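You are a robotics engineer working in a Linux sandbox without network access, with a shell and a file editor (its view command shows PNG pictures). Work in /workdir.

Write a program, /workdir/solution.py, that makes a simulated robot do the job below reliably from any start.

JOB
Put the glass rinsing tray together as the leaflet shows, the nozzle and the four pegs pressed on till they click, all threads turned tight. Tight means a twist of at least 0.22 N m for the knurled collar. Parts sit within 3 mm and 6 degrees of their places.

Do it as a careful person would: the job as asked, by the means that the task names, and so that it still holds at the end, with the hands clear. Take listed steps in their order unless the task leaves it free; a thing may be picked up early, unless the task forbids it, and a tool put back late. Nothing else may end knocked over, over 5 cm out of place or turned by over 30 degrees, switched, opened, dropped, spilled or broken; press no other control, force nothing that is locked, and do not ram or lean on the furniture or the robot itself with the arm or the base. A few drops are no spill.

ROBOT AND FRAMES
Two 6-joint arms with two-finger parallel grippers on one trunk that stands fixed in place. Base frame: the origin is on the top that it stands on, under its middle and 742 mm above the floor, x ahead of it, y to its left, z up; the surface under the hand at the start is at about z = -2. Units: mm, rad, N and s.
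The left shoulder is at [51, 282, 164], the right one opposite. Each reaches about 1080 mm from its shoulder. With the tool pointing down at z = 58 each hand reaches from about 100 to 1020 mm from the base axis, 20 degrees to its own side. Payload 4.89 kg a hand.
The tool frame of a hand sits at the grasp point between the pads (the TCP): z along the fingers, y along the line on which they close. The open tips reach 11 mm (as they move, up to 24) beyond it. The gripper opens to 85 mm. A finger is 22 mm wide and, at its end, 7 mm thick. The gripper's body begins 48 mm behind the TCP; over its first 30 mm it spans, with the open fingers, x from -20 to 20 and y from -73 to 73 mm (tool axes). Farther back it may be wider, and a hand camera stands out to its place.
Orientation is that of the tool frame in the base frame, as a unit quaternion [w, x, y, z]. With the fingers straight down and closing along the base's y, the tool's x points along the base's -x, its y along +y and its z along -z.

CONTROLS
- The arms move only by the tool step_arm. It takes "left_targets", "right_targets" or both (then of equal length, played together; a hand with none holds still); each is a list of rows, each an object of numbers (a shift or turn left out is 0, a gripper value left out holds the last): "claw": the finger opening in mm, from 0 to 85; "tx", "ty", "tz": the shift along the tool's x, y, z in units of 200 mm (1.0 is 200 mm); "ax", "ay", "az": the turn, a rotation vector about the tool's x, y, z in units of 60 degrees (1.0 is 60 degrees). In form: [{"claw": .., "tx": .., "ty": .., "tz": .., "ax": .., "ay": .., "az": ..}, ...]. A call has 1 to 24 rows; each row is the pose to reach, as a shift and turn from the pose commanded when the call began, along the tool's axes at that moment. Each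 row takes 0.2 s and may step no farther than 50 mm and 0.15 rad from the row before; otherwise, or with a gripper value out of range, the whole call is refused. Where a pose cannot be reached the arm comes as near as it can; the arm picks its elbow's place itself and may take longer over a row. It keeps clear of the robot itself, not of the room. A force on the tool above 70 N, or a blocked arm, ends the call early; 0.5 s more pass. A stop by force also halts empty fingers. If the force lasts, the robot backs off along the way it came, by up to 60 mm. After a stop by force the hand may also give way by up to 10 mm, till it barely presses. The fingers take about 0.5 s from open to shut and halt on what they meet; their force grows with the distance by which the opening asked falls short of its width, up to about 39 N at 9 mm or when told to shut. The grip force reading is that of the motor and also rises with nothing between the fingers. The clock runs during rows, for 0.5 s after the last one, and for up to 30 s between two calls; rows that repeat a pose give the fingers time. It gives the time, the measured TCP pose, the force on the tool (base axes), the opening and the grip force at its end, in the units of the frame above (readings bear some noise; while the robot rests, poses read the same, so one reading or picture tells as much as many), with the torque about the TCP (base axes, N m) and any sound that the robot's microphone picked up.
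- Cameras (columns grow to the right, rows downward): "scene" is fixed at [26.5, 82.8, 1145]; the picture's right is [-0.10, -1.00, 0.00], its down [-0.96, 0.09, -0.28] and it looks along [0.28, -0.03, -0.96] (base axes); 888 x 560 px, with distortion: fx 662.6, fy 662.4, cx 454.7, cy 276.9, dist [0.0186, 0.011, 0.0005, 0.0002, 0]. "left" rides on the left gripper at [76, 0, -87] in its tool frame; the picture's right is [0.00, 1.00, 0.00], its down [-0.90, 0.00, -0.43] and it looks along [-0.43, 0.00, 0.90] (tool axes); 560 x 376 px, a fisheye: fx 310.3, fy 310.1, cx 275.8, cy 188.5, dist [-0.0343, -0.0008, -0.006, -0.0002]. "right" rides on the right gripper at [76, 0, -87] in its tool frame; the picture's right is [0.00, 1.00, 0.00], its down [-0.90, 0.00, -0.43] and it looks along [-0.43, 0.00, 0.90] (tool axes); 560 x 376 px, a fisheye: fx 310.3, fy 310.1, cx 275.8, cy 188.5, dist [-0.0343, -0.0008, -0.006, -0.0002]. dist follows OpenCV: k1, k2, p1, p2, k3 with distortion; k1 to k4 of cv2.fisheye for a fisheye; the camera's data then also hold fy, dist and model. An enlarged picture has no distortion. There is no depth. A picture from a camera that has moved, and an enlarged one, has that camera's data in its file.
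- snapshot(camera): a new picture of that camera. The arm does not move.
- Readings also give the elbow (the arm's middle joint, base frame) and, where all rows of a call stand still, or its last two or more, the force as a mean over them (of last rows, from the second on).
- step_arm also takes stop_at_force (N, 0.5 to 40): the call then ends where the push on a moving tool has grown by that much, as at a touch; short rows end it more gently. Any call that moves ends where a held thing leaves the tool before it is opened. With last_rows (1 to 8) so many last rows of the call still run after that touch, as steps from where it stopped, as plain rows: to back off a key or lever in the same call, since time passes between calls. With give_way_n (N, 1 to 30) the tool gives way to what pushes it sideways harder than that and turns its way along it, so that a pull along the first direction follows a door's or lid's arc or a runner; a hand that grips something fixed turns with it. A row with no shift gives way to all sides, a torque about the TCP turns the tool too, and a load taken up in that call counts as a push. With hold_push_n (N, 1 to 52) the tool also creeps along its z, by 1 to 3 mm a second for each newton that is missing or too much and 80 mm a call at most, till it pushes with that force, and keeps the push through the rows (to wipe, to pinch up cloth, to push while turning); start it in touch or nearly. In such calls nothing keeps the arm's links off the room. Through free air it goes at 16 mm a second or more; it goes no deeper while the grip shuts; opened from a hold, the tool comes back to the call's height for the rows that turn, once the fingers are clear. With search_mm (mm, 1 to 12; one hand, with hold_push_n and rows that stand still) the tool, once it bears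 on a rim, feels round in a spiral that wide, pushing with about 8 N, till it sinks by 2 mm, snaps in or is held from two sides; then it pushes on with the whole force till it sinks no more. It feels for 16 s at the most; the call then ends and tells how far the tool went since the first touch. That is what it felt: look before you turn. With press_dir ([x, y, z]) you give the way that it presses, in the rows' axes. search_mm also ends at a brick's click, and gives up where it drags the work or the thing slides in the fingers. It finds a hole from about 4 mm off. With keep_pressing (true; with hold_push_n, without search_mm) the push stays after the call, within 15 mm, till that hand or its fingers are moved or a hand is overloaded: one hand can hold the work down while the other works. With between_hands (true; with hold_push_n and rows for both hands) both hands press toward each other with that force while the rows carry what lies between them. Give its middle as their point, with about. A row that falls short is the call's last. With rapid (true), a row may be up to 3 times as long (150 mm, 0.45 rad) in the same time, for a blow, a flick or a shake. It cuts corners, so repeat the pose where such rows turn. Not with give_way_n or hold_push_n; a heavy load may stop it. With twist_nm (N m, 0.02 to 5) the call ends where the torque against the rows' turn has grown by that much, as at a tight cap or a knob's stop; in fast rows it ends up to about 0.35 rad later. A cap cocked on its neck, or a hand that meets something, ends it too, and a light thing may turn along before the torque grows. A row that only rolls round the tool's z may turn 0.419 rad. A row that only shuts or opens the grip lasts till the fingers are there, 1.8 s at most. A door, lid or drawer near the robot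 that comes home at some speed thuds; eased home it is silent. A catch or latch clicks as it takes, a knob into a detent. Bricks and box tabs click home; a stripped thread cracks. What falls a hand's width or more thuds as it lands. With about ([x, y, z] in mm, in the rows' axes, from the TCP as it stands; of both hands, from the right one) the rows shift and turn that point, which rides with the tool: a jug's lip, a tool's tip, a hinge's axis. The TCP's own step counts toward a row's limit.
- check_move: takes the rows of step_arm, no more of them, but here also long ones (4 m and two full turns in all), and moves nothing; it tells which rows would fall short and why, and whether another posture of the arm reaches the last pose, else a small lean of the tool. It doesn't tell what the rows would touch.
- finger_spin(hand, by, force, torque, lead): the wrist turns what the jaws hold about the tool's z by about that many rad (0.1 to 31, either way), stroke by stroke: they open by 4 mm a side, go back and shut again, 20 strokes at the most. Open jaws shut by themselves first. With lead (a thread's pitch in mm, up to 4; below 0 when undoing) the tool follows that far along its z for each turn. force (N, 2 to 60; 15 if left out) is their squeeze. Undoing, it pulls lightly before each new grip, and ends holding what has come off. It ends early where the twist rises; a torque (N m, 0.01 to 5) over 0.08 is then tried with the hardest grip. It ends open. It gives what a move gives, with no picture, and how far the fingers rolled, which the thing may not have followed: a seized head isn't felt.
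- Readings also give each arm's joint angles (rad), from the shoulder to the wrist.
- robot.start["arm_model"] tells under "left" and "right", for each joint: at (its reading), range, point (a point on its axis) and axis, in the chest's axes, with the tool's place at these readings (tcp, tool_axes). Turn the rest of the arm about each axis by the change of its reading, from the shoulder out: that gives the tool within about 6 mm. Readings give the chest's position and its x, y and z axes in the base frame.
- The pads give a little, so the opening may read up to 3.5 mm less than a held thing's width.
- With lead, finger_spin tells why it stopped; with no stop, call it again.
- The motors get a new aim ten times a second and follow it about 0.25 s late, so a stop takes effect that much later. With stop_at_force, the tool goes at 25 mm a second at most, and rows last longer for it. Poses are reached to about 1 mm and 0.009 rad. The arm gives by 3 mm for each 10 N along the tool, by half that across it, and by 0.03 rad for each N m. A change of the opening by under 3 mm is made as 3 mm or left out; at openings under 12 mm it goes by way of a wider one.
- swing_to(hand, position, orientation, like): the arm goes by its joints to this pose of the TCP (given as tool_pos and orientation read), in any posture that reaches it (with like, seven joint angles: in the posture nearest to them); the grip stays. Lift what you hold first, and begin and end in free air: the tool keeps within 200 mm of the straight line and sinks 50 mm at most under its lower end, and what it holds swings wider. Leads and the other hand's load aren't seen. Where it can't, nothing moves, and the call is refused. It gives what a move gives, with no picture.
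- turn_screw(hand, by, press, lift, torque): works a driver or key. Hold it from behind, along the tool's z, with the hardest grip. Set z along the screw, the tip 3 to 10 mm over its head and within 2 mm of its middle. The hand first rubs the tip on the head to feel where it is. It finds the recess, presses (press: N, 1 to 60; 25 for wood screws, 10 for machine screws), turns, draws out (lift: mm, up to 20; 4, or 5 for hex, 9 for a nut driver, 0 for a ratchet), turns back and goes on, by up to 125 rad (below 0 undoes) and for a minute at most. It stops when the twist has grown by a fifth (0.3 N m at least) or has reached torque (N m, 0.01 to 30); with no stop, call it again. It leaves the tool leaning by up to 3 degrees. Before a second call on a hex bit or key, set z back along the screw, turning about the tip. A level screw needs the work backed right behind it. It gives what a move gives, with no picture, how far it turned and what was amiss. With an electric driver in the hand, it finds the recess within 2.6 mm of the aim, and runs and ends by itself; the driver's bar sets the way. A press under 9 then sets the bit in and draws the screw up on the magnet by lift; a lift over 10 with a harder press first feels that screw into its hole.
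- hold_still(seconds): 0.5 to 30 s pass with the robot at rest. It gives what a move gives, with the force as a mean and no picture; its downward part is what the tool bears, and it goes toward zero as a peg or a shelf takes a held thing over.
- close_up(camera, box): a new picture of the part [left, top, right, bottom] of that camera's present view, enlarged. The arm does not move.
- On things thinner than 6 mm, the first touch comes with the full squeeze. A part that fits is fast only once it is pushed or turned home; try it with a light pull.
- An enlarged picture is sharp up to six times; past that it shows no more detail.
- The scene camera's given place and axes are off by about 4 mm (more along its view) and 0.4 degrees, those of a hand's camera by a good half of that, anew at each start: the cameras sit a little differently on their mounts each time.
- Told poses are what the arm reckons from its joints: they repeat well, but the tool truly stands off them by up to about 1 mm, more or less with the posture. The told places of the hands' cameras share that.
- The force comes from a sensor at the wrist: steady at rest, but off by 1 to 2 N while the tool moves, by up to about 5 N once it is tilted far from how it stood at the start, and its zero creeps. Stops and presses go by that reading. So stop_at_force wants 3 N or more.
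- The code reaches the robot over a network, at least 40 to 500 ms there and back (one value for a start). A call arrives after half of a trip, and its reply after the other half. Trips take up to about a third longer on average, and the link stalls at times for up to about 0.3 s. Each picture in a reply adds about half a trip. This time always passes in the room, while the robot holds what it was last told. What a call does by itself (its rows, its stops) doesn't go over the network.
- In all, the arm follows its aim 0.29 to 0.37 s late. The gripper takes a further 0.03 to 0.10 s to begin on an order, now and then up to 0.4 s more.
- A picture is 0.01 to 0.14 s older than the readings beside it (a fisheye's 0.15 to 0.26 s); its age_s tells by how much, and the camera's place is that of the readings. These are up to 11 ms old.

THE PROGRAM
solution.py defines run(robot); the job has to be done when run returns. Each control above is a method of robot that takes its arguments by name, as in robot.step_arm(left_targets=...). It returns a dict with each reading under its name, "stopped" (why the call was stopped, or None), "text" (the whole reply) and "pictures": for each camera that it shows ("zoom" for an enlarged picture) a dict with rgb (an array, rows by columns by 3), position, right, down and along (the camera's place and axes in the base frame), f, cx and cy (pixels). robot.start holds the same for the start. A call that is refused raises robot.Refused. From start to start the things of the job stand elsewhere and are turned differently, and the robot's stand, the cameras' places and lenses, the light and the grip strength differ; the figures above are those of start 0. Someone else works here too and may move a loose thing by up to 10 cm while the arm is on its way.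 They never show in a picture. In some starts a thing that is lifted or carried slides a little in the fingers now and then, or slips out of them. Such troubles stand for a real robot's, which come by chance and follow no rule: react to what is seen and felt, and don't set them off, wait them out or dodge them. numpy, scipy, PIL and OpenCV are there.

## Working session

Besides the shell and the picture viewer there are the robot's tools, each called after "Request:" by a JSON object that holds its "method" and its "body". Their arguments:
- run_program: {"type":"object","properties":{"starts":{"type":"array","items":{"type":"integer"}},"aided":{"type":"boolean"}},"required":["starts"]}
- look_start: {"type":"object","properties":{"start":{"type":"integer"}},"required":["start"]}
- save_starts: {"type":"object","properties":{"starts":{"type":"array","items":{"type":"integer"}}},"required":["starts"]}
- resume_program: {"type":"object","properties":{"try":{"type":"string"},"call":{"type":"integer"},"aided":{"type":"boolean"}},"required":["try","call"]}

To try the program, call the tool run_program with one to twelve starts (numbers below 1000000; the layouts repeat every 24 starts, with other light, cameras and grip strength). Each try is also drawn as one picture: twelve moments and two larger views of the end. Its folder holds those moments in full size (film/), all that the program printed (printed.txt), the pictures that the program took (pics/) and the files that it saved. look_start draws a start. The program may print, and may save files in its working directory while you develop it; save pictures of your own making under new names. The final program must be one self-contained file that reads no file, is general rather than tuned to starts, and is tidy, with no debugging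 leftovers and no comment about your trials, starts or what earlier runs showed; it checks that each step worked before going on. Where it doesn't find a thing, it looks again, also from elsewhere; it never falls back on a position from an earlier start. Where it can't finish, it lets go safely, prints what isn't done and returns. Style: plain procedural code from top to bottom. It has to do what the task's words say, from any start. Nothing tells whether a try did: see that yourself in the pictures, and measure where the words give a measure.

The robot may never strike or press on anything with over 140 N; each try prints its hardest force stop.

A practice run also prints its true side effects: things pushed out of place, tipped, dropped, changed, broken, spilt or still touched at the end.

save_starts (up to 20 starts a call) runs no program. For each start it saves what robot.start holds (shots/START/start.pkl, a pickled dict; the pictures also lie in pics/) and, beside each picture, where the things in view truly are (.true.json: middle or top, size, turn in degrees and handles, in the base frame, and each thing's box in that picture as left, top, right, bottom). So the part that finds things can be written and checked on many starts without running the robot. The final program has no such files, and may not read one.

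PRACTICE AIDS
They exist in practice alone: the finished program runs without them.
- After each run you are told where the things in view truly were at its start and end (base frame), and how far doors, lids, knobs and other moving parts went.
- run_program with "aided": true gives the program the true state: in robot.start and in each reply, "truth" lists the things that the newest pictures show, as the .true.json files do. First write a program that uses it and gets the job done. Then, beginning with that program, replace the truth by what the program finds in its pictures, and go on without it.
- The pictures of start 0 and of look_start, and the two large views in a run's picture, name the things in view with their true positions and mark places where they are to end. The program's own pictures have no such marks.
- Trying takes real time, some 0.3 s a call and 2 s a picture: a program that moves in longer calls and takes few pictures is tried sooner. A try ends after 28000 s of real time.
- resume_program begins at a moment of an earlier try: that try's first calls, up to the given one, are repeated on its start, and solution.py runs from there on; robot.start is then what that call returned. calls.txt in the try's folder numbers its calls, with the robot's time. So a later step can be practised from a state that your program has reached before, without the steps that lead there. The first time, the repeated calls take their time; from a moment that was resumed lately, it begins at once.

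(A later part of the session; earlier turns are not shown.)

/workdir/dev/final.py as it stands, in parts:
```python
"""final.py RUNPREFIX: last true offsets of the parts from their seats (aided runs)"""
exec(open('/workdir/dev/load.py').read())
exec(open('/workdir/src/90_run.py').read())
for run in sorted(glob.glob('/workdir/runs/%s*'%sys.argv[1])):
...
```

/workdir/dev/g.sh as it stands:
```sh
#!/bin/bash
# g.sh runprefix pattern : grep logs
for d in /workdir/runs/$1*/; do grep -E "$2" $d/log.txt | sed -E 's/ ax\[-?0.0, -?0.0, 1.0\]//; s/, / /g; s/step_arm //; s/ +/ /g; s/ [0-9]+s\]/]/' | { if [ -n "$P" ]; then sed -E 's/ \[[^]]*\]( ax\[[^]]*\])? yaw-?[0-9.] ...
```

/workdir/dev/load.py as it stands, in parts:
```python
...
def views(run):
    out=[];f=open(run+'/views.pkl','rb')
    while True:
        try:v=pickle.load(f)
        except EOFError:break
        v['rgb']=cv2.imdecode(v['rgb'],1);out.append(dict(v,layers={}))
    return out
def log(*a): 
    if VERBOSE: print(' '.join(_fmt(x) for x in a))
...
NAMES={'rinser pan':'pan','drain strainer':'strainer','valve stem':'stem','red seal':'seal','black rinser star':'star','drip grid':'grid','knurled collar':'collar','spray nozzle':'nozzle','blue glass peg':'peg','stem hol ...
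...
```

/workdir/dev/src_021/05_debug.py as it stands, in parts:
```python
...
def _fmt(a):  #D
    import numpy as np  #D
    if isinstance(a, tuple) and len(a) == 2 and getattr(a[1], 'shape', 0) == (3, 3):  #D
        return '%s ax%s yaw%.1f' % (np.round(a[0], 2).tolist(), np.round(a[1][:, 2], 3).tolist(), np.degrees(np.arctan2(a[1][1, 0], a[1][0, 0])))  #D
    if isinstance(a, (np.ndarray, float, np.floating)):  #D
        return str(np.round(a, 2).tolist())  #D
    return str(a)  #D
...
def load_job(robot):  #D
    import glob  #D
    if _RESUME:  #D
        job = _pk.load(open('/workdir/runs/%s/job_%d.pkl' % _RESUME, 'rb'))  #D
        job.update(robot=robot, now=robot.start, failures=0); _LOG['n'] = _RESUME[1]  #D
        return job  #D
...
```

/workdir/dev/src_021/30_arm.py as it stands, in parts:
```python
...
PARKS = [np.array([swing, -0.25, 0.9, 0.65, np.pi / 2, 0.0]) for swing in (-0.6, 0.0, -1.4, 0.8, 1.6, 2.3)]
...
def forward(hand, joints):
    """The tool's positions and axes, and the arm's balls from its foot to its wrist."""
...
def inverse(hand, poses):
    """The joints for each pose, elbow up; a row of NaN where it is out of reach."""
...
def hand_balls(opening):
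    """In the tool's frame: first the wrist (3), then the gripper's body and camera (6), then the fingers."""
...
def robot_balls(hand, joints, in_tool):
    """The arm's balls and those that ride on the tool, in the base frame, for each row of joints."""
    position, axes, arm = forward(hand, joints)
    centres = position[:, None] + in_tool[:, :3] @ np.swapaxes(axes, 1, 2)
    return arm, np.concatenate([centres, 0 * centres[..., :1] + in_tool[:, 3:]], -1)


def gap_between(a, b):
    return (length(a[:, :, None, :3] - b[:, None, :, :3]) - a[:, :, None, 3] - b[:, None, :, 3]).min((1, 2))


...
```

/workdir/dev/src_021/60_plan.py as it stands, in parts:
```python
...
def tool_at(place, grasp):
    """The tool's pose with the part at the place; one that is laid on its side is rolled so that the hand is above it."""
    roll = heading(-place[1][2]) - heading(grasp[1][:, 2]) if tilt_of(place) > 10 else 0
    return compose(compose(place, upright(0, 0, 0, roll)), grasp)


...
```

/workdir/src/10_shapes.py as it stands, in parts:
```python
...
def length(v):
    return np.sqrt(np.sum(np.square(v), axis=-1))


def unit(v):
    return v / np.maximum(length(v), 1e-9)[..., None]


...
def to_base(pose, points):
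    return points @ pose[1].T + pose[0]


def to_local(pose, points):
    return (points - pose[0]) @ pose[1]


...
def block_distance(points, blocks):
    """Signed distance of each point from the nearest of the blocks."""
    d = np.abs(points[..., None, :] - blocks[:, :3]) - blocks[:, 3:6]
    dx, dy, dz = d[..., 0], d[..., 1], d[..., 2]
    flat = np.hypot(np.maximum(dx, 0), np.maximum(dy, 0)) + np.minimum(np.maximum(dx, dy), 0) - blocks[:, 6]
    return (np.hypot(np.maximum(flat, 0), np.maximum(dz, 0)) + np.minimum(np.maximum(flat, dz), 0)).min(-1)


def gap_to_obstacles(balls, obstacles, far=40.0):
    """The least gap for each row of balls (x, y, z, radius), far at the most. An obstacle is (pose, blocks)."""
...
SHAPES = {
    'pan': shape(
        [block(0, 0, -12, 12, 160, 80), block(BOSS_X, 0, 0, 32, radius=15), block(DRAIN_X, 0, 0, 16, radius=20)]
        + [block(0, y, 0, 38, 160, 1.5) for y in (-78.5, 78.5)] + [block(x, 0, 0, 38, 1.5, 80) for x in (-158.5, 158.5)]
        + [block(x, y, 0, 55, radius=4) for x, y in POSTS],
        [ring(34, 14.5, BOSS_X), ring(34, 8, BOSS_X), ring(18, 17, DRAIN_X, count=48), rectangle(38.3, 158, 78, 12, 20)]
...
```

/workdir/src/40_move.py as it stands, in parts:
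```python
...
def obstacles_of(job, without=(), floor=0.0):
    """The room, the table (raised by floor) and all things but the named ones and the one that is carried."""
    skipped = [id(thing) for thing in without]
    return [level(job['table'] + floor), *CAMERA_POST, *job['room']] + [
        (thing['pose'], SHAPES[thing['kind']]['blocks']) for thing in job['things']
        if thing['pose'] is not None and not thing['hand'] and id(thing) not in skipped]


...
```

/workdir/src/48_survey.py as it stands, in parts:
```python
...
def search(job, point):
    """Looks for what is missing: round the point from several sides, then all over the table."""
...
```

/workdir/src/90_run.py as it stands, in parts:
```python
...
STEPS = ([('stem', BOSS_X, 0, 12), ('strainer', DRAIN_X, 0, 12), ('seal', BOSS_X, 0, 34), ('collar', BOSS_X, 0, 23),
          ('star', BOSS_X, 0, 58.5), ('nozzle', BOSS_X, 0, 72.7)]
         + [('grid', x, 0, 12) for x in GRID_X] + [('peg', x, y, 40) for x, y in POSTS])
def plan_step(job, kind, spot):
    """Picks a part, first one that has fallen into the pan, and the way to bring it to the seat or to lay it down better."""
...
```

```bash
cd /workdir && grep -E '^\[(619|620) ' runs/024_start90/log.txt | cut -c1-200; ls runs/024_start90/*.pkl; W=200 dev/g.sh 024_start90 'plan peg' | tail -22;  W=200 dev/g.sh 022_start77 'plan peg' | tail -12;ls runs/022_start77/*.pkl runs/022_start74/*.pkl
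```

```text
[619 v112 1124s]    . step_arm left 1  [190.2, -248.5, 65.5] F [-0.9, -2.2, 1.9] T [0.39, -0.1, 0.08] w 24.1 43.0
[620 v112 1131s]    . step_arm left 20 {'stop_at_force': 5} [187.3, -251.2, 47.0] F [-1.0, -2.4, 0.9] T [0.32, -0.1, 0.08] w 24.1 43.4
[620 v112 1131s]    ! stopped in row 20 (left hand): the arm was blocked (forearm on something outside); the commanded pose is now the measured one | the left forearm leant on something, up to 78 N ; 
runs/024_start90/job_116.pkl
runs/024_start90/job_148.pkl
runs/024_start90/job_178.pkl
runs/024_start90/job_225.pkl
runs/024_start90/job_313.pkl
runs/024_start90/job_321.pkl
runs/024_start90/job_355.pkl
runs/024_start90/job_398.pkl
runs/024_start90/job_430.pkl
runs/024_start90/job_462.pkl
runs/024_start90/job_509.pkl
runs/024_start90/job_554.pkl
runs/024_start90/job_600.pkl
runs/024_start90/job_688.pkl
runs/024_start90/views.pkl
90 [462 v88] plan peg 3.63 right [-0.6 -0.25 0.9 0.65 1.57 0.0] [-14.65 0.0 27.93] ax[0.669 -0.0 -0.743] yaw180.0 24 42.0
90 [462 v88] plan peg 5.15 left [-0.6 -0.25 0.9 0.65 1.57 0.0] [-16.51 0.0 25.49] ax[0.829 -0.0 -0.559] yaw-0.0 24 42.0
90 [462 v88] plan peg 4.15 right [-0.6 -0.25 0.9 0.65 1.57 0.0] [-14.65 0.0 27.93] ax[0.669 -0.0 -0.743] yaw180.0 24 42.0
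90 [462 v88] plan peg 7.17 left [0.8 -0.25 0.9 0.65 1.57 0.0] [-16.51 0.0 25.49] ax[0.829 -0.0 -0.559] yaw-0.0 24 42.0
90 [509 v95] plan peg 7.25 right [-1.4 -0.25 0.9 0.65 1.57 0.0] [-15.99 0.0 26.51] ax[0.766 -0.0 -0.643] yaw180.0 24 42.0
90 [509 v95] plan peg 4.58 right [-0.6 -0.25 0.9 0.65 1.57 0.0] [-14.65 0.0 27.93] ax[0.669 -0.0 -0.743] yaw180.0 24 42.0
90 [509 v95] plan peg 9.0 left [0.8 -0.25 0.9 0.65 1.57 0.0] [-16.51 0.0 25.49] ax[0.829 -0.0 -0.559] yaw-0.0 24 42.0
90 [554 v102] plan peg 5.04 left [-0.6 -0.25 0.9 0.65 1.57 0.0] [-16.51 0.0 25.49] ax[0.829 -0.0 -0.559] yaw-0.0 24 42.0
90 [554 v102] plan peg 7.06 left [0.8 -0.25 0.9 0.65 1.57 0.0] [-16.51 0.0 25.49] ax[0.829 -0.0 -0.559] yaw-0.0 24 42.0
90 [600 v109] plan peg 7.85 left [0.8 -0.25 0.9 0.65 1.57 0.0] [-16.51 0.0 25.49] ax[0.829 -0.0 -0.559] yaw-0.0 24 42.0
90 [600 v109] plan peg 7.08 left [0.8 -0.25 0.9 0.65 1.57 0.0] [-16.51 0.0 25.49] ax[0.829 -0.0 -0.559] yaw-0.0 24 42.0
90 [642 v116] plan peg 5.52 right [-0.6 -0.25 0.9 0.65 1.57 0.0] [-14.65 0.0 27.93] ax[0.669 -0.0 -0.743] yaw180.0 24 42.0
77 [744 v144] plan peg 6.39 left [0.0 -0.25 0.9 0.65 1.57 0.0] [-15.99 0.0 26.51] ax[0.766 -0.0 -0.643] yaw180.0 24 42.0
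77 [744 v144] plan peg 5.33 left [0.0 -0.25 0.9 0.65 1.57 0.0] [-14.65 0.0 27.93] ax[0.669 -0.0 -0.743] yaw180.0 24 42.0
77 [744 v144] plan peg 7.49 right [-0.6 -0.25 0.9 0.65 1.57 0.0] [-16.51 0.0 25.49] ax[0.829 -0.0 -0.559] yaw-0.0 24 42.0
77 [788 v151] plan peg 7.99 left [0.0 -0.25 0.9 0.65 1.57 0.0] [-15.99 0.0 26.51] ax[0.766 -0.0 -0.643] yaw180.0 24 42.0
77 [788 v151] plan peg 5.58 right [0.0 -0.25 0.9 0.65 1.57 0.0] [-14.65 0.0 27.93] ax[0.669 -0.0 -0.743] yaw180.0 24 42.0
77 [788 v151] plan peg 7.45 right [-0.6 -0.25 0.9 0.65 1.57 0.0] [-15.99 0.0 26.51] ax[0.766 -0.0 -0.643] yaw180.0 24 42.0
77 [838 v158] plan peg 5.93 left [0.0 -0.25 0.9 0.65 1.57 0.0] [-15.99 0.0 26.51] ax[0.766 -0.0 -0.643] yaw180.0 24 42.0
77 [838 v158] plan peg 6.36 right [-0.6 -0.25 0.9 0.65 1.57 0.0] [-15.99 0.0 26.51] ax[0.766 -0.0 -0.643] yaw180.0 24 42.0
77 [875 v165] plan peg 3.72 right [-0.6 -0.25 0.9 0.65 1.57 0.0] [-14.65 0.0 27.93] ax[0.669 -0.0 -0.743] yaw180.0 24 42.0
77 [875 v165] plan peg 6.36 right [-0.6 -0.25 0.9 0.65 1.57 0.0] [-15.99 0.0 26.51] ax[0.766 -0.0 -0.643] yaw180.0 24 42.0
77 [919 v172] plan peg 6.44 right [-0.6 -0.25 0.9 0.65 1.57 0.0] [-15.99 0.0 26.51] ax[0.766 -0.0 -0.643] yaw180.0 24 42.0
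77 [955 v179] plan peg 4.0 right [-0.6 -0.25 0.9 0.65 1.57 0.0] [-12.99 0.0 29.01] ax[0.559 -0.0 -0.829] yaw180.0 24 42.0
runs/022_start74/job_115.pkl
runs/022_start74/job_147.pkl
runs/022_start74/job_179.pkl
runs/022_start74/job_196.pkl
runs/022_start74/job_261.pkl
runs/022_start74/job_279.pkl
runs/022_start74/job_386.pkl
runs/022_start74/job_393.pkl
runs/022_start74/job_424.pkl
runs/022_start74/job_467.pkl
runs/022_start74/job_484.pkl
runs/022_start74/job_531.pkl
runs/022_start74/job_550.pkl
runs/022_start74/job_680.pkl
runs/022_start74/job_698.pkl
runs/022_start74/job_759.pkl
runs/022_start74/job_776.pkl
runs/022_start74/job_838.pkl
runs/022_start74/job_886.pkl
runs/022_start74/job_975.pkl
runs/022_start74/views.pkl
runs/022_start77/job_1000.pkl
runs/022_start77/job_116.pkl
runs/022_start77/job_134.pkl
runs/022_start77/job_181.pkl
runs/022_start77/job_213.pkl
runs/022_start77/job_230.pkl
runs/022_start77/job_297.pkl
runs/022_start77/job_386.pkl
runs/022_start77/job_393.pkl
runs/022_start77/job_410.pkl
runs/022_start77/job_460.pkl
runs/022_start77/job_501.pkl
runs/022_start77/job_534.pkl
runs/022_start77/job_550.pkl
runs/022_start77/job_600.pkl
runs/022_start77/job_618.pkl
runs/022_start77/job_678.pkl
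runs/022_start77/job_695.pkl
runs/022_start77/job_727.pkl
runs/022_start77/job_760.pkl
runs/022_start77/job_838.pkl
runs/022_start77/job_857.pkl
runs/022_start77/job_919.pkl
runs/022_start77/job_936.pkl
runs/022_start77/views.pkl
```

```bash
cd /workdir && cat > /tmp/e.py <<'E'
exec(open('/workdir/dev/load.py').read())
exec(open('/workdir/src/90_run.py').read())
np.set_printoptions(linewidth=200,suppress=True)
def rep(job,hand,pose):
    q=inverse(hand,[pose]);print('q',np.round(q,2))
    arm=forward(hand,q)[2][0]
    obs=obstacles_of(job)
    names=['table','post0','post1','wall','leaflet']+[t['kind'] for t in job['things'] if t['pose'] is not None and not t['hand']]
    for i in range(13,len(arm)):
        g=[gap_to_obstacles(arm[None,i:i+1],[o],200)[0] for o in obs]
        k=np.argsort(g)[:2]
        print(i,np.round(arm[i]),[(names[j],round(g[j])) for j in k])
job=pickle.load(open('runs/024_start90/job_600.pkl','rb'))
pl=plan_step(job,'peg',STEPS[-1][1:])
g=tool_at(pl['place'],pl['grasp']);print(_fmt(g))
rep(job,'left',(np.array([187.3,-251.2,47.0]),g[1]))
for run,n,v,p in (('022_start77',760,147,[504.0,-283.7,29.1]),('022_start74',886,185,[389.8,-247.4,23.2])):
    job=pickle.load(open('runs/%s/job_%d.pkl'%(run,n),'rb'))
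    V=views('runs/'+run)
    rep(job,'left',(np.array(p),V[v-1]['screens'][0][0][1]))
    print([(t['name'],t['centre']) for t in V[v-1]['truth']])
E
OMP_NUM_THREADS=1 python3 /tmp/e.py
```

```text
[190.0, -248.74, 28.44] ax[-0.0, -0.62, -0.785] yaw90.0
q [[ 1.08  0.59  2.01  3.21  1.27 -0.4 ]]
13 [185. 172. 449.  47.] [('table', 200), ('post0', 200)]
14 [197. 149. 406.  47.] [('table', 200), ('post0', 200)]
15 [209. 126. 362.  47.] [('table', 200), ('post0', 200)]
16 [223. 102. 315.  47.] [('peg', 172), ('peg', 179)]
17 [235.  79. 271.  47.] [('peg', 128), ('peg', 132)]
18 [247.  56. 227.  47.] [('peg', 83), ('peg', 88)]
19 [271.  37. 180.  50.] [('peg', 28), ('peg', 59)]
20 [227.  13. 180.  50.] [('peg', 41), ('peg', 45)]
21 [187.  -8. 180.  50.] [('peg', 45), ('post0', 59)]
22 [149. -29. 180.  50.] [('post0', 27), ('peg', 65)]
23 [168. -65. 208.  47.] [('post0', 68), ('peg', 108)]
q [[ 0.96  0.97  1.5   3.32  1.96 -2.82]]
13 [284.  90. 345.  47.] [('table', 200), ('post0', 200)]
14 [303.  64. 305.  47.] [('nozzle', 176), ('stem', 185)]
15 [321.  38. 265.  47.] [('nozzle', 132), ('stem', 141)]
16 [341.   9. 223.  47.] [('nozzle', 87), ('stem', 96)]
17 [360. -17. 183.  47.] [('nozzle', 53), ('stem', 62)]
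18 [378. -43. 143.  47.] [('star', 37), ('nozzle', 38)]
19 [408. -64. 101.  50.] [('star', 18), ('pan', 19)]
20 [367. -93. 101.  50.] [('pan', 23), ('star', 29)]
21 [ 330. -119.  101.   50.] [('pan', 42), ('star', 52)]
22 [ 294. -144.  101.   50.] [('table', 55), ('pan', 67)]
23 [ 313. -171.  138.   47.] [('table', 96), ('pan', 110)]
[('rinser pan', [257.0, 48.0, 22.0]), ('drain strainer', [243.0, 51.0, 17.0]), ('valve stem', [349.0, 23.0, 43.0]), ('red seal', [349.0, 23.0, 33.0]), ('black rinser star', [350.0, 23.0, 61.0]), ('drip grid', [153.0, 76.0, 30.0]), ('drip grid', [243.0, 51.0, 30.0]), ('knurled collar', [350.0, 23.0, 31.0]), ('spray nozzle', [349.0, 23.0, 79.0]), ('blue glass peg', [140.0, 31.0, 71.0]), ('blue glass peg', [225.0, -237.0, 5.0]), ('blue glass peg', [499.0, -279.0, 5.0]), ('blue glass peg', [502.0, -213.0, 5.0]), ('stem holder', [410.0, -437.0, 6.0]), ('leaflet', [618.0, -9.0, 127.0])]
q [[0.74 0.82 1.86 3.41 0.96 2.57]]
13 [311. 183. 384.  47.] [('table', 200), ('post0', 200)]
14 [328. 168. 339.  47.] [('peg', 195), ('table', 200)]
15 [345. 152. 293.  47.] [('peg', 152), ('leaflet', 173)]
16 [364. 136. 244.  47.] [('peg', 111), ('leaflet', 135)]
17 [380. 120. 199.  47.] [('peg', 82), ('leaflet', 100)]
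18 [397. 105. 153.  47.] [('leaflet', 65), ('peg', 69)]
19 [424.  97. 104.  50.] [('leaflet', 16), ('table', 56)]
20 [390.  60. 104.  50.] [('pan', 47), ('grid', 49)]
21 [360.  27. 104.  50.] [('pan', 27), ('grid', 28)]
22 [330.  -6. 104.  50.] [('pan', 12), ('grid', 17)]
23 [358. -31. 137.  47.] [('grid', 58), ('pan', 59)]
[('rinser pan', [248.0, -13.0, 25.0]), ('drain strainer', [246.0, 2.0, 20.0]), ('valve stem', [256.0, -108.0, 46.0]), ('black rinser star', [256.0, -108.0, 64.0]), ('drip grid', [238.0, 95.0, 33.0]), ('drip grid', [247.0, 1.0, 33.0]), ('knurled collar', [256.0, -109.0, 34.0]), ('spray nozzle', [256.0, -108.0, 82.0]), ('blue glass peg', [285.0, 99.0, 74.0]), ('blue glass peg', [198.0, -2.0, 73.0]), ('blue glass peg', [190.0, 90.0, 73.0]), ('blue glass peg', [389.0, -241.0, 8.0]), ('leaflet', [533.0, 63.0, 130.0]), ('stem holder', [218.0, -450.0, 9.0])]
```

```bash
cd /workdir && cat > /tmp/e2.py <<'E'
exec(open('/workdir/dev/load.py').read())
exec(open('/workdir/src/90_run.py').read())
np.set_printoptions(linewidth=200,suppress=True)
def rep(job,hand,pose):
    q=inverse(hand,[pose])
    arm=forward(hand,q)[2][0]
    inw=unit(arm[20,:3]-arm[19,:3]); w=arm[19,:3]+5*inw; al=unit(arm[18,:3]-arm[17,:3]); F=(w,np.stack([inw,al,np.cross(inw,al)],1))
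    obs=obstacles_of(job)
    names=['table','post0','post1','wall','leaflet']+[t['kind'] for t in job['things'] if t['pose'] is not None and not t['hand']]
    G=np.mgrid[-120:180:3,-200:120:3,-110:110:3].reshape(3,-1).T.astype(float);P=to_base(F,G)
    for o,n in zip(obs,names):
        d=block_distance(to_local(o[0],P),o[1])<0
        if d.any():
            g=G[d];s=''
            for a in range(-120,180,15):
                m=g[(g[:,0]>=a)&(g[:,0]<a+15)]
                if len(m):
                    r=np.hypot(np.maximum(m[:,1],0),m[:,2]);k=r.argmin()
                    if r[k]<75:s+=' %d:r%d(%d,%d)'%(m[k,0],r[k],m[k,1],m[k,2])
            if s:print(n,s)
    print()
job=pickle.load(open('runs/024_start90/job_600.pkl','rb'))
pl=plan_step(job,'peg',STEPS[-1][1:])
g=tool_at(pl['place'],pl['grasp']);print(_fmt(g))
rep(job,'left',(np.array([187.3,-251.2,47.0]),g[1]))
for run,n,v,p in (('022_start77',760,147,[504.0,-283.7,29.1]),('022_start74',886,185,[389.8,-247.4,23.2])):
    job=pickle.load(open('runs/%s/job_%d.pkl'%(run,n),'rb'))
    V=views('runs/'+run)
    rep(job,'left',(np.array(p),V[v-1]['screens'][0][0][1]))
E
OMP_NUM_THREADS=1 python3 /tmp/e2.py; ls runs/024_start90/film runs/022_start77/film runs/022_start74/film; grep -E '^ *(758)\b' runs/022_start77/calls.txt;  grep -E '^ *(943)\b' runs/022_start74/calls.txt
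```

```text
[190.0, -248.74, 28.44] ax[-0.0, -0.62, -0.785] yaw90.0
post0  177:r68(22,-65)

pan  -6:r71(40,-59) 9:r70(49,-50) 15:r70(49,-50) 30:r74(37,-65)
star  -24:r71(-8,-71) -15:r71(-8,-71) 0:r71(-8,-71) 15:r74(-8,-74)

leaflet  -120:r1(-23,1) -105:r1(-5,1) -90:r9(7,7) -75:r24(22,10) -60:r39(37,13) -45:r54(52,16) -30:r69(67,19)
pan  117:r74(52,-53) 132:r69(58,-38) 147:r61(31,-53) 150:r61(31,-53) 165:r73(73,-8)
grid  117:r74(46,-59) 132:r68(52,-44) 138:r66(55,-38) 150:r66(55,-38) 165:r66(55,-38)

runs/022_start74/film:
00_0s.png
01_52s.png
02_103s.png
03_170s.png
04_279s.png
05_438s.png
06_609s.png
07_839s.png
08_1034s.png
09_1284s.png
10_1500s.png
11_1796s.png

runs/022_start77/film:
00_0s.png
01_53s.png
02_113s.png
03_182s.png
04_293s.png
05_463s.png
06_638s.png
07_838s.png
08_1031s.png
09_1272s.png
10_1565s.png
11_1905s.png

runs/024_start90/film:
00_0s.png
01_37s.png
02_87s.png
03_140s.png
04_200s.png
05_309s.png
06_433s.png
07_663s.png
08_776s.png
09_910s.png
10_1128s.png
11_1254s.png
758 1419.6 s step_arm
943 1722.3 s step_arm
```

View /workdir/runs/024_start90/film.png

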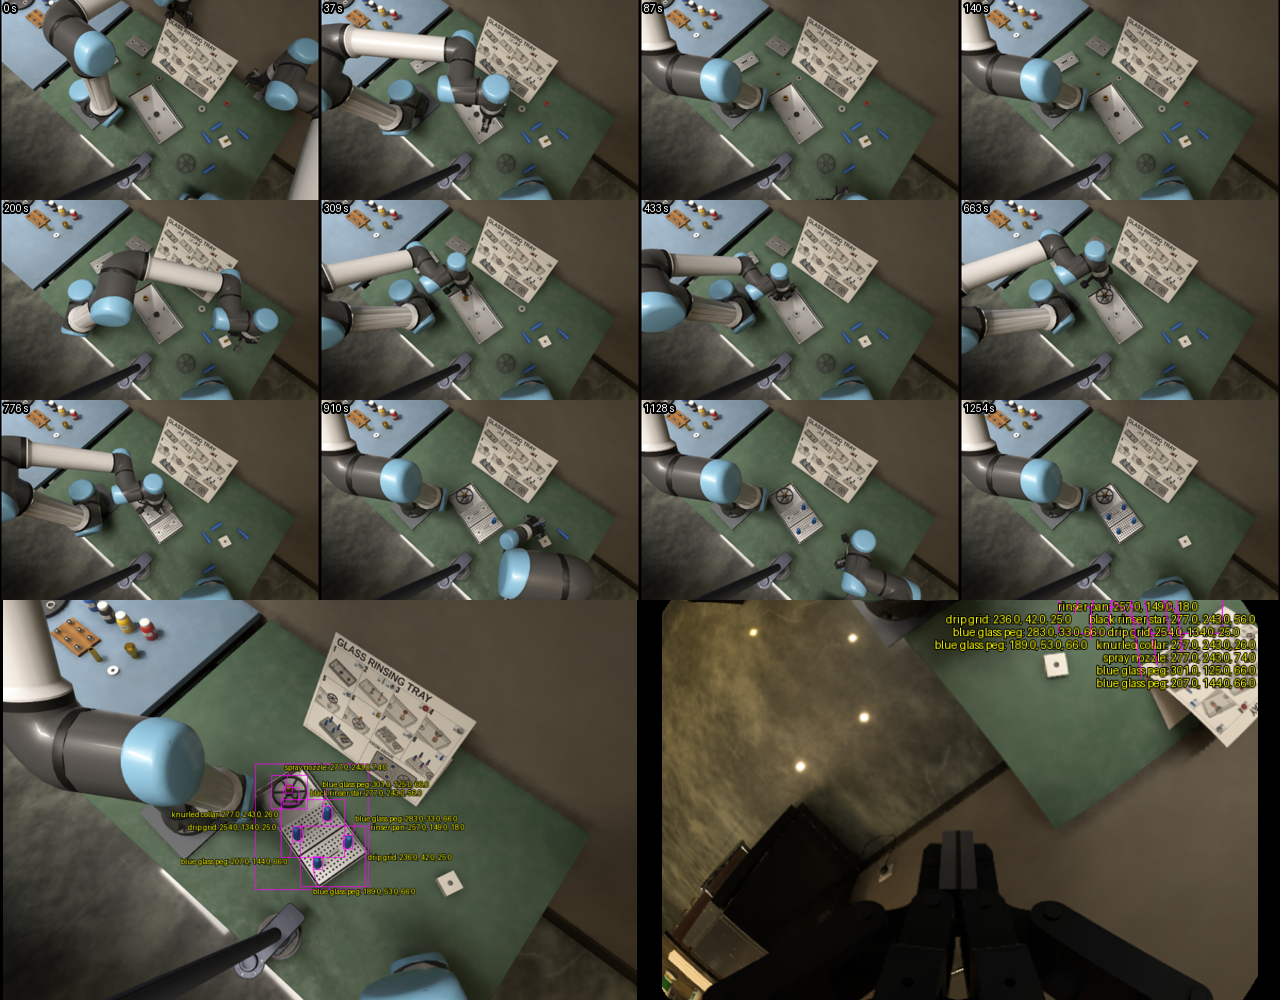

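```bash
cd /workdir && cat > /tmp/e3.py <<'E'
exec(open('/workdir/dev/load.py').read())
import re,os
np.set_printoptions(linewidth=200,suppress=True)
rows=[]
for run in sorted(glob.glob('runs/02[0-4]_*')+glob.glob('runs/01[89]_*')):
    if not os.path.exists(run+'/views.pkl'): continue
    V={};f=open(run+'/views.pkl','rb')
    while True:
        try:v=pickle.load(f)
        except Exception:break
        V[v['n']]=(v['hand'],v['screens'][0][0])
    J=sorted(int(re.findall(r'job_(\d+)',p)[0]) for p in glob.glob(run+'/job_*'))
    L=open(run+'/log.txt').read()
    for m in re.finditer(r"\[(\d+) v\d+ \d+s\]    \. step_arm (\w+) \d+ \{'stop_at_force': [58]\} \[([^\]]*)\]",L):
        n=int(m[1]);k=[i for i in (n-2,n-3) if i in V and V[i][0]==m[2]];j=[i for i in J if i<=n]
        if not k or not j: continue
        job=pickle.load(open(run+'/job_%d.pkl'%j[-1],'rb'))
        q=inverse(m[2],[(np.array(eval(m[3])),V[k[0]][1][1])])
        if np.isnan(q[0,0]): continue
        arm,tool=robot_balls(m[2],q,hand_balls(40));arm=arm[0];tool=tool[0]
        inw=unit(arm[20,:3]-arm[19,:3]); w=arm[19,:3]+12*inw; al=unit(arm[18,:3]-arm[17,:3])
        obs=obstacles_of(job)
        pts=[w-40*al,w,w+15*al,w+38*al,arm[21,:3],arm[22,:3],arm[23,:3],tool[0,:3],tool[1,:3]]
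        g=gap_to_obstacles(np.c_[pts,np.zeros(len(pts))][:,None],obs,300)
        rows.append((g,run[5:],n,bool(re.search(r'\[%d v.*leant'%n,L))))
print(len(rows))
for c in (0,1,3,5,6,7,8):
    print('col',c)
    for r in sorted(rows,key=lambda r:r[0][c])[:9 if c in(1,3) else 3]: print('  ',np.round(r[0]),*r[1:])
E
OMP_NUM_THREADS=1 python3 /tmp/e3.py
```

```text
1350
col 0
   [ 77.  68.  58.  48.  92. 105. 143. 201. 180.] 022_start77 758 True
   [102.  75.  64.  49.  77.  62. 105. 162. 139.] 022_start74 943 True
   [111.  79.  67.  48. 128. 158. 154. 156. 158.] 024_start90 569 False
col 1
   [ 77.  68.  58.  48.  92. 105. 143. 201. 180.] 022_start77 758 True
   [102.  75.  64.  49.  77.  62. 105. 162. 139.] 022_start74 943 True
   [111.  79.  67.  48. 128. 158. 154. 156. 158.] 024_start90 569 False
   [117.  83.  71.  51. 128. 153. 130. 134. 119.] 024_start90 191 False
   [126.  87.  73.  52.  84.  84. 107. 163. 142.] 022_start48 1617 False
   [127.  88.  73.  50. 112. 112. 142. 157. 145.] 024_start90 524 False
   [130.  92.  79.  59.  92.  90. 116. 172. 152.] 020_start51 837 False
   [123.  94.  86.  77.  91. 113. 138. 194. 168.] 020_start50 568 False
   [128.  96.  84.  65. 111. 105. 144. 153. 145.] 021_start53 166 False
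col 3
   [ 77.  68.  58.  48.  92. 105. 143. 201. 180.] 022_start77 758 True
   [111.  79.  67.  48. 128. 158. 154. 156. 158.] 024_start90 569 False
   [102.  75.  64.  49.  77.  62. 105. 162. 139.] 022_start74 943 True
   [127.  88.  73.  50. 112. 112. 142. 157. 145.] 024_start90 524 False
   [117.  83.  71.  51. 128. 153. 130. 134. 119.] 024_start90 191 False
   [126.  87.  73.  52.  84.  84. 107. 163. 142.] 022_start48 1617 False
   [130.  92.  79.  59.  92.  90. 116. 172. 152.] 020_start51 837 False
   [140. 100.  85.  62.  92.  90. 122. 132. 131.] 022_start77 725 False
   [132.  96.  83.  62. 132. 151. 107.  56.  62.] 020_start71 621 False
col 5
   [102.  75.  64.  49.  77.  62. 105. 162. 139.] 022_start74 943 True
   [133. 115. 103.  83.  63.  64.  96. 154. 138.] 021_start71 1017 False
   [159. 148. 142. 128.  86.  69. 102. 159. 145.] 020_start54 583 False
col 6
   [193. 155. 141. 121. 137. 118.  86.  87.  69.] 023_start87 530 False
   [143. 105.  92.  73. 126.  93.  88. 131. 109.] 022_start51 803 False
   [190. 152. 139. 118. 141. 121.  91.  89.  77.] 020_start63 550 False
col 7
   [150. 111.  96.  74. 138. 154. 108.  55.  62.] 021_start71 1245 False
   [217. 188. 178. 161. 166. 145. 109.  56.  66.] 021_start71 840 False
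   [132.  96.  83.  62. 132. 151. 107.  56.  62.] 020_start71 621 False
col 8
   [247. 220. 212. 199. 164. 144.  99.  58.  60.] 023_start89 601 False
   [237. 206. 195. 179. 167. 161. 111.  63.  61.] 020_start60 664 False
   [176. 137. 123. 101. 147. 158. 110.  60.  62.] 022_start73 870 False
```

```bash
cd /workdir && sed -i 's/pts=\[w-40.*/lk=unit(arm[23,:3]-arm[22,:3]);up=unit(arm[6,:3]-arm[5,:3]);tz=unit(tool[1,:3]-tool[0,:3]);pts=[arm[22,:3]-55*lk,tool[0,:3]-22*tz,arm[4,:3]-58*up,arm[4,:3],arm[10,:3]+58*up,arm[12,:3]-58*al,w-50*inw]/; s/for c in (0,1,3,5,6,7,8)/for c in range(7)/; s/9 if c in(1,3) else 3/4/' /tmp/e3.py && OMP_NUM_THREADS=1 python3 /tmp/e3.py
```

```text
1350
col 0
   [ 19. 173. 127. 166. 295. 300.  39.] 022_start74 943 True
   [ 36. 171. 113. 165. 171. 300. 184.] 023_start89 240 False
   [ 43. 196. 128. 171. 300. 300. 101.] 021_start48 213 False
   [ 45. 163. 116. 168. 199. 300. 154.] 021_start71 192 False
col 1
   [171.  50. 116. 162. 300. 300. 202.] 021_start71 840 False
   [205.  51. 121. 168. 300. 300. 116.] 021_start71 1245 False
   [201.  53. 120. 168. 300. 300.  74.] 020_start71 621 False
   [172.  54. 116. 163. 300. 300. 207.] 020_start71 576 False
col 2
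   [233. 300.  50.  88. 300. 300. 290.] 024_start85 723 False
   [258. 141.  71. 122. 300. 300. 253.] 024_start85 162 False
   [256. 137.  71. 122. 300. 300. 258.] 020_start61 163 False
   [260. 142.  72. 123. 300. 300. 265.] 021_start61 294 False
col 3
   [233. 300.  50.  88. 300. 300. 290.] 024_start85 723 False
   [202.  78.  87. 104. 300. 300. 248.] 020_start63 687 False
   [244. 117. 110. 106. 300. 300. 118.] 024_start85 687 False
   [282. 254.  87. 110. 269. 300. 300.] 023_start87 713 False
col 4
   [118. 208. 125. 168.  66. 215. 181.] 020_start71 750 False
   [ 78. 230. 120. 164.  83. 233. 160.] 020_start63 731 False
   [ 53. 203. 131. 173.  99. 247. 138.] 024_start90 614 False
   [231. 300. 125. 164. 118. 254. 258.] 020_start63 269 False
col 5
   [118. 208. 125. 168.  66. 215. 181.] 020_start71 750 False
   [288. 300. 147. 171. 132. 228. 211.] 020_start60 533 False
   [266. 275. 138. 165. 124. 230. 247.] 023_start89 131 False
   [253. 300. 141. 167. 129. 231. 263.] 024_start79 437 False
col 6
   [ 19. 173. 127. 166. 295. 300.  39.] 022_start74 943 True
   [138. 157. 136. 173. 300. 300.  49.] 024_start90 569 False
   [187. 144. 132. 173. 300. 300.  56.] 024_start90 191 False
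   [ 74. 157. 132. 167. 300. 300.  67.] 021_start53 166 False
```

```bash
cd /workdir && for r in 020_start61 021_start61 024_start85; do grep -B1 -A9 -E 'BUILT peg \[(4|5|14)[0-9.]*, 2' runs/$r/log.txt | grep -E 'step_arm|BUILT' | cut -c1-110; echo; done; tail -22 runs/024_start85/log.txt | cut -c1-130
```

```text
[583 v102 1056s]    . step_arm left 6  [49.2, 234.3, 169.1] F [0.0, 0.3, 0.4] T [-0.09, 0.02, -0.01] w 0.0 38.
[583 v102 1056s] BUILT peg [49.94, 233.75, 37.35] ax[0.0, 0.0, 1.0] yaw0.7 ERR [-0.1, -0.3, -0.1] tilt 1 yaw 9
[584 v102 1059s]    . step_arm left 16  [187.4, 235.9, 375.3] F [-0.2, 0.0, 0.5] T [-0.07, -0.02, -0.01] w 0.0
[717 v123 1344s]    . step_arm left 6  [141.0, 236.4, 169.4] F [0.0, -0.2, 0.6] T [-0.03, 0.01, 0.0] w 0.0 37.
[717 v123 1344s] BUILT peg [142.82, 235.09, 38.42] ax[0.0, 0.0, 1.0] yaw0.6 ERR [0.8, 0.1, 0.9] tilt 2 yaw -17
[718 v123 1345s]    . step_arm left 3  [141.0, 236.4, 169.3] F [0.0, -0.2, 0.8] T [-0.02, 0.02, 0.01] w 30.1 0
[719 v123 1346s]    . step_arm left 4  [254.5, 189.1, 128.5] F [-0.4, -0.1, 0.7] T [-0.04, -0.04, 0.02] w 30.1
[722 v124 1349s]    . step_arm left 1  [254.4, 188.1, 119.0] F [-0.1, 0.0, 0.8] T [-0.06, 0.0, 0.04] w 30.1 0.
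[723 v124 1350s]    . step_arm left 5 {'stop_at_force': 8} [253.9, 188.2, 98.0] F [0.0, -0.2, 0.9] T [-0.02, 0
[724 v124 1351s]    . step_arm left 5  [254.0, 188.2, 98.1] F [-0.2, -0.2, 1.0] T [-0.03, -0.03, 0.03] w 30.1 
[725 v124 1354s]    . step_arm left 3  [253.9, 188.2, 98.2] F [0.0, 0.0, 0.9] T [-0.04, -0.03, 0.03] w 17.6 17
[726 v124 1355s]    . step_arm left 3  [253.9, 188.1, 98.1] F [-0.1, 0.2, 0.9] T [-0.08, -0.02, 0.03] w 30.1 0

[713 v123 1334s]    . step_arm left 1  [142.9, 234.6, 135.2] F [-0.4, 0.2, 18.8] T [-0.06, 0.07, 0.02] w 0.0 36.6
[714 v123 1337s]    . step_arm left 1  [142.6, 235.3, 131.5] F [0.5, -1.1, 13.9] T [-0.12, -0.01, -0.01] w 0.0 36.7
[714 v123 1337s]    ! None | heard: snap
[715 v123 1339s]    . step_arm left 1  [143.0, 234.8, 131.6] F [0.4, -0.5, 18.9] T [-0.05, 0.02, 0.01] w 0.0 36.6
[716 v123 1342s]    . step_arm left 1  [143.0, 234.7, 131.6] F [1.6, -1.0, 24.0] T [-0.06, 0.04, 0.01] w 0.0 37.0
[716 v123 1342s] pressed peg 23.0 [0.18, -0.39, -2.06] True [0.78, 0.38, -0.0]
[717 v123 1344s]    . step_arm left 6  [141.0, 236.4, 169.4] F [0.0, -0.2, 0.6] T [-0.03, 0.01, 0.0] w 0.0 37.7
[717 v123 1344s] BUILT peg [142.82, 235.09, 38.42] ax[0.0, 0.0, 1.0] yaw0.6 ERR [0.8, 0.1, 0.9] tilt 2 yaw -178.0
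[717 v123 1344s] ===== built peg
[718 v123 1345s]    . step_arm left 3  [141.0, 236.4, 169.3] F [0.0, -0.2, 0.8] T [-0.02, 0.02, 0.01] w 30.1 0.1
[719 v123 1346s]    . step_arm left 4  [254.5, 189.1, 128.5] F [-0.4, -0.1, 0.7] T [-0.04, -0.04, 0.02] w 30.1 0.0
[721 v124 1348s] confirm pan [158.12, 187.21, -2.34] ax[0.0, 0.0, 1.0] yaw0.7 0.8 moved [-0.24, -0.06, -0.76] ERR [-0.9, 0.2, 0.2]
[722 v124 1349s]    . step_arm left 1  [254.4, 188.1, 119.0] F [-0.1, 0.0, 0.8] T [-0.06, 0.0, 0.04] w 30.1 0.1
[723 v124 1350s]    . step_arm left 5 {'stop_at_force': 8} [253.9, 188.2, 98.0] F [0.0, -0.2, 0.9] T [-0.02, 0.0, 0.03] w 30.1 0.1
[724 v124 1351s]    . step_arm left 5  [254.0, 188.2, 98.1] F [-0.2, -0.2, 1.0] T [-0.03, -0.03, 0.03] w 30.1 0.0
[725 v124 1354s]    . step_arm left 3  [253.9, 188.2, 98.2] F [0.0, 0.0, 0.9] T [-0.04, -0.03, 0.03] w 17.6 17.4
[726 v124 1355s]    . step_arm left 3  [253.9, 188.1, 98.1] F [-0.1, 0.2, 0.9] T [-0.08, -0.02, 0.03] w 30.1 0.1
[727 v124 1356s]    . step_arm left 5  [253.9, 188.2, 98.0] F [-0.3, -0.1, 0.9] T [-0.04, -0.03, 0.01] w 30.1 0.0
[728 v124 1359s]    . step_arm left 3  [253.9, 188.1, 98.0] F [-0.5, 0.1, 0.8] T [-0.06, -0.09, 0.01] w 17.9 17.5
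[729 v124 1361s]    . step_arm left 3  [253.9, 188.1, 97.9] F [-0.5, 0.1, 0.6] T [-0.07, -0.06, 0.02] w 30.1 0.1
[730 v124 1362s]    . step_arm left 6  [253.7, 188.0, 172.6] F [-0.5, 0.0, 0.5] T [-0.06, -0.05, 0.02] w 30.1 0.0
[733 v125 1367s]    . step_arm left 15  [324.6, 439.1, 647.3] F [-0.3, 0.3, 0.7] T [-0.08, -0.02, 0.0] w 30.1 0.1
```

```bash
cd /workdir && W=150 dev/g.sh '02[01]_start61' 'BUILT|TROUBLE' | tail -24 | cut -c1-140; cat > /tmp/e4.py <<'E'
exec(open('/workdir/dev/load.py').read())
np.set_printoptions(linewidth=200,suppress=True)
V=views('runs/024_start85')
for jn,vn,p in ((583,102,[49.2,234.3,169.1]),(717,125,[253.7,188,172.6])):
    job=pickle.load(open('runs/024_start85/job_%d.pkl'%jn,'rb'))
    q=inverse('left',[(np.array(p),V[vn-1]['screens'][0][0][1])])[0]
    pegs=[(t['pose'],SHAPES['peg']['blocks']) for t in job['things'] if t['kind']=='peg' and t['pose'][0][1]>200]
    for Q in np.linspace(q,PARKS[0],15):
        pos,_,arm=forward('left',Q);arm=arm[0];up=unit(arm[6,:3]-arm[5,:3]);inw=unit(arm[4,:3]-arm[3,:3])
        pts=[arm[4,:3]-d*up for d in (0,30,58)]+[arm[4,:3]+20*inw]
        print(np.round(Q[:2],2),np.round(pos[0]),[np.round(gap_to_obstacles(np.c_[pts,np.zeros(4)][:,None],[o],300)) for o in pegs])
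    print()
for v in V[101:]: print([t['centre'] for t in v['truth'] if 'peg' in t['name'] and t['centre'][1]>200 and t['centre'][0]<100],end='')
E
OMP_NUM_THREADS=1 python3 /tmp/e4.py
```

```text
61 [148 v43] BUILT stem [254.94 189.06 9.63] yaw1.0 ERR [-0.1 0.1 1.1] tilt 0 yaw -29.0
61 [180 v50] BUILT strainer [144.08 186.9 9.19] yaw0.8 ERR [0.1 0.9 0.7] tilt 0 yaw -58.0
61 [226 v57] BUILT seal [255.19 188.48 31.22] yaw1.3 ERR [-0.8 -0.5 0.4] tilt 0 yaw 121.0
61 [328 v63] BUILT collar [256.23 187.34 21.34] yaw0.9 ERR [0.2 0.3 0.8] tilt 0 yaw -140.0
61 [354 v68] TROUBLE star the arm fell short of its aim
61 [356 v68] TROUBLE star the arm fell short of its aim
61 [358 v68] TROUBLE star the arm fell short of its aim
61 [360 v68] TROUBLE star the arm fell short of its aim
61 [134 v39] TROUBLE stem the arm stopped on its way: None
61 [279 v77] BUILT stem [255.32 188.15 9.07] yaw0.8 ERR [-0.7 0.2 0.6] tilt 0 yaw -6.0
61 [312 v84] BUILT strainer [144.07 186.65 8.77] yaw0.7 ERR [0.1 -0.4 0.3] tilt 0 yaw -58.0
61 [334 v90] TROUBLE seal the seal has slipped
61 [471 v126] BUILT seal [255.13 188.2 31.22] yaw0.4 ERR [0.1 0.2 0.4] tilt 0 yaw -155.0
61 [570 v132] BUILT collar [254.92 188.22 20.17] yaw0.5 ERR [-0.1 0.2 -0.3] tilt 0 yaw -157.0
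61 [588 v135] TROUBLE star the arm stopped on its way: None
61 [638 v146] BUILT star [254.81 188.69 56.28] yaw0.9 ERR [-0.2 -0.3 0.3] tilt 0 yaw -1.0
61 [656 v149] TROUBLE nozzle the nozzle has slipped
61 [714 v159] BUILT nozzle [255.14 189.14 71.06] yaw0.8 ERR [0.1 0.1 0.6] tilt 1 yaw -15.0
61 [732 v162] TROUBLE grid the arm stopped on its way: None
61 [826 v190] TROUBLE grid the grid was not found
61 [919 v218] TROUBLE grid the grid was not found
61 [1027 v249] TROUBLE grid the grid was not found
61 [1121 v277] TROUBLE grid the grid was not found
[ 0.83 -1.02] [ 49. 234. 169.] [array([137., 107.,  80., 139.])]
[ 0.73 -0.96] [ 76. 227. 213.] [array([124.,  95.,  67., 125.])]
[ 0.62 -0.91] [104. 224. 255.] [array([112.,  83.,  56., 110.])]
[ 0.52 -0.85] [132. 224. 297.] [array([100.,  72.,  47.,  97.])]
[ 0.42 -0.8 ] [160. 229. 337.] [array([90., 63., 41., 84.])]
[ 0.32 -0.74] [187. 237. 376.] [array([81., 56., 40., 74.])]
[ 0.22 -0.69] [213. 249. 413.] [array([75., 53., 42., 65.])]
[ 0.11 -0.63] [237. 265. 449.] [array([71., 53., 48., 61.])]
[ 0.01 -0.58] [259. 284. 483.] [array([71., 57., 56., 61.])]
[-0.09 -0.52] [279. 305. 516.] [array([74., 64., 66., 64.])]
[-0.19 -0.47] [295. 329. 546.] [array([80., 73., 76., 72.])]
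[-0.29 -0.41] [308. 355. 574.] [array([88., 84., 87., 82.])]
[-0.4  -0.36] [318. 383. 600.] [array([98., 95., 98., 94.])]
[-0.5 -0.3] [325. 411. 624.] [array([110., 106., 109., 108.])]
[-0.6  -0.25] [327. 440. 646.] [array([122., 118., 120., 122.])]

[ 0.41 -0.5 ] [254. 188. 173.] [array([88., 64., 45., 82.]), array([154., 132., 115., 156.])]
[ 0.34 -0.48] [285. 197. 209.] [array([82., 58., 41., 75.]), array([145., 123., 106., 145.])]
[ 0.27 -0.46] [313. 211. 247.] [array([76., 53., 39., 68.]), array([136., 114.,  97., 135.])]
[ 0.2  -0.44] [338. 228. 285.] [array([72., 51., 39., 63.]), array([127., 105.,  89., 124.])]
[ 0.12 -0.43] [358. 247. 323.] [array([70., 50., 42., 60.]), array([118.,  97.,  81., 114.])]
[ 0.05 -0.41] [374. 269. 360.] [array([69., 52., 46., 59.]), array([110.,  89.,  73., 105.])]
[-0.02 -0.39] [385. 292. 397.] [array([70., 56., 52., 60.]), array([103.,  82.,  67.,  95.])]
[-0.09 -0.37] [391. 316. 434.] [array([73., 61., 59., 64.]), array([96., 76., 62., 87.])]
[-0.17 -0.36] [393. 340. 469.] [array([77., 67., 67., 69.]), array([90., 71., 58., 80.])]
[-0.24 -0.34] [391. 362. 503.] [array([82., 75., 76., 75.]), array([86., 67., 56., 74.])]
[-0.31 -0.32] [384. 383. 536.] [array([89., 83., 84., 83.]), array([82., 65., 56., 70.])]
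[-0.38 -0.3 ] [374. 402. 566.] [array([96., 91., 93., 92.]), array([81., 64., 57., 67.])]
[-0.46 -0.29] [361. 418. 595.] [array([104., 100., 102., 101.]), array([81., 66., 61., 67.])]
[-0.53 -0.27] [345. 431. 622.] [array([113., 108., 111., 111.]), array([82., 69., 66., 69.])]
[-0.6  -0.25] [327. 440. 646.] [array([121., 118., 120., 121.]), array([85., 74., 72., 74.])]

[[53.0, 233.0, 78.0]][[57.0, 229.0, 78.0]][[57.0, 229.0, 78.0]][[57.0, 229.0, 78.0]][[56.0, 229.0, 78.0]][[56.0, 229.0, 79.0]][[55.0, 229.0, 79.0]][[55.0, 229.0, 79.0]][[55.0, 230.0, 79.0]][[55.0, 230.0, 79.0]][[55.0, 230.0, 79.0]][[55.0, 230.0, 79.0]][[55.0, 230.0, 79.0]][[55.0, 230.0, 79.0]][[55.0, 230.0, 79.0]][[35.0, 227.0, 76.0]][[35.0, 227.0, 76.0]][[35.0, 227.0, 76.0]][[36.0, 228.0, 78.0]][[36.0, 228.0, 78.0]][[36.0, 228.0, 78.0]][[36.0, 228.0, 78.0]][[36.0, 228.0, 78.0]][[36.0, 228.0, 78.0]]
```

```bash
cd /workdir && cat > /tmp/e5.py <<'E'
exec(open('/workdir/dev/load.py').read())
np.set_printoptions(linewidth=200,suppress=True)
V=views('runs/024_start85')
for z in (152,131,125,115):
    q=inverse('left',[(np.array([50,233.3,z]),V[101]['screens'][0][0][1])])
    arm,tool=robot_balls('left',q,hand_balls(0))
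    whole=np.concatenate([arm[:,5:]+[0,0,0,8],tool],1)
    a,b=whole[:,13:],arm[:,:9]
    G=(length(a[:, :, None, :3] - b[:, None, :, :3]) - a[:, :, None, 3] - b[:, None, :, 3])[0]
    print(z,np.round(q,3),np.round(G.min(0)-19),G.argmin(0),gap_between(tool[:,4:],arm[:,13:20])-5)
print(V[101]['screens'][0][0][1])
import re
for run in sorted(glob.glob('runs/024_*')):
    f=open(run+'/views.pkl','rb');o=[]
    n0=int(re.search(r'\[(\d+) .*BUILT nozzle',open(run+'/log.txt').read())[1])
    while True:
        try:v=pickle.load(f)
        except Exception:break
        T={NAMES.get(t['name']):t for t in v['truth'] or []}
        if v['n']>n0 and 'pan' in T and 'nozzle' in T: o.append(tuple(np.subtract(T['nozzle']['centre'],T['pan']['centre'])[:2].astype(int).tolist())+(T['nozzle']['tilt'],))
    print(run[-2:],[a for a,b in zip(o,[0]+o) if a!=b],o[-2:])
E
OMP_NUM_THREADS=1 python3 /tmp/e5.py; python3 - <<'E'
import pickle
s=pickle.load(open('/workdir/shots/1/start.pkl','rb'))
print([j['range'] for j in s['arm_model']['left']['joints']] if 'joints' in s['arm_model']['left'] else s['arm_model']['left'])
E
```

```text
152 [[ 0.83  -1.017  2.572  1.557  1.573  2.677]] [111.  75.  61.  25.  12.  63.  86. 107. 136.] [37 37 14 14 16 14  4  0  0] [113.20579154]
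131 [[ 0.83  -1.015  2.625  1.611  1.573  2.677]] [102.  69.  51.  12.   6.  53.  72.  99. 131.] [37 37 14 14 14  4  4  0  0] [113.20579154]
125 [[ 0.83  -1.014  2.64   1.628  1.573  2.677]] [ 99.  68.  48.   9.   3.  47.  68.  96. 129.] [37 31 14 14 14  4  4  0  0] [113.20579154]
115 [[ 0.83  -1.011  2.666  1.657  1.573  2.677]] [ 96.  65.  44.   4.  -2.  39.  61.  92. 127.] [37 31 14 14 14  4  4  0  0] [113.20579154]
[[ 0.27308167 -0.96198678  0.00280084]
 [-0.96199077 -0.27308167  0.00038984]
 [ 0.00038984 -0.00280084 -0.999996  ]]
78 [(-96, 10, 2), (-96, 10, 1)] [(-96, 10, 1), (-96, 10, 1)]
79 [(-33, -89, 1), (-32, -90, 1)] [(-33, -89, 1), (-32, -90, 1)]
80 [(97, -4, 1), (97, -4, 0)] [(97, -4, 1), (97, -4, 0)]
84 [(-92, -32, 1), (-91, -32, 1), (-91, -32, 0), (-90, -32, 1)] [(-91, -32, 0), (-90, -32, 1)]
85 [(95, 1, 1), (95, 1, 0), (96, 1, 0)] [(95, 1, 0), (96, 1, 0)]
86 [(5, -96, 1), (5, -96, 0)] [(5, -96, 0), (5, -96, 0)]
90 [(19, 94, 1), (19, 94, 0), (20, 94, 1)] [(19, 94, 0), (20, 94, 1)]
91 [(-9, -95, 1), (-9, -96, 1), (-9, -96, 0)] [(-9, -96, 0), (-9, -96, 0)]
92 [(3, -97, 2), (3, -97, 1), (3, -95, 2)] [(3, -97, 1), (3, -95, 2)]
93 [(6, -96, 1), (6, -96, 0), (7, -96, 0)] [(6, -96, 0), (7, -96, 0)]
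{'at': [0.60929, 0.25569, 0.0, 1.40447, 1.65946, 1.5708, 0.60929], 'range': [[-2.96706, 2.96706], [-1.65806, 1.95477], [0.0, 0.0], [0.03491, 2.86234], [-1.15192, 4.76475], [-2.96706, 2.96706], [-3.05433, 3.05433]], 'point': [[60.0, 420.0, 0.0], [-19.0, 306.8, 0.0], [-19.0, 306.8, 0.0], [144.1, 352.8, 411.2], [464.3, 129.3, 376.3], [391.7, 25.2, 376.3], [473.6, -32.0, 276.2]], 'axis': [[0.0, 0.0, -1.0], [0.5722, 0.8201, 0.0], [0.0, 0.0, 0.0], [0.5722, 0.8201, 0.0], [-0.5722, -0.8201, 0.0], [0.8201, -0.5722, -0.0007], [0.0006, -0.0003, 1.0]], 'slides': [False, False, False, False, False, False, False], 'tcp': [473.5, -31.9, 134.2], 'tool_axes': [[-1.0, -0.0001, 0.0006], [-0.0001, 1.0, 0.0003], [-0.0006, 0.0003, -1.0]]}Traceback (most recent call last):
  File "/tmp/e5.py", line 15, in <module>
    n0=int(re.search(r'\[(\d+) .*BUILT nozzle',open(run+'/log.txt').read())[1])
           ~~~~~~~~~~~~~~~~~~~~~~~~~~~~~~~~~~~~~~~~~~~~~~~~~~~~~~~~~~~~~~~~^^^
TypeError: 'NoneType' object is not subscriptable
```

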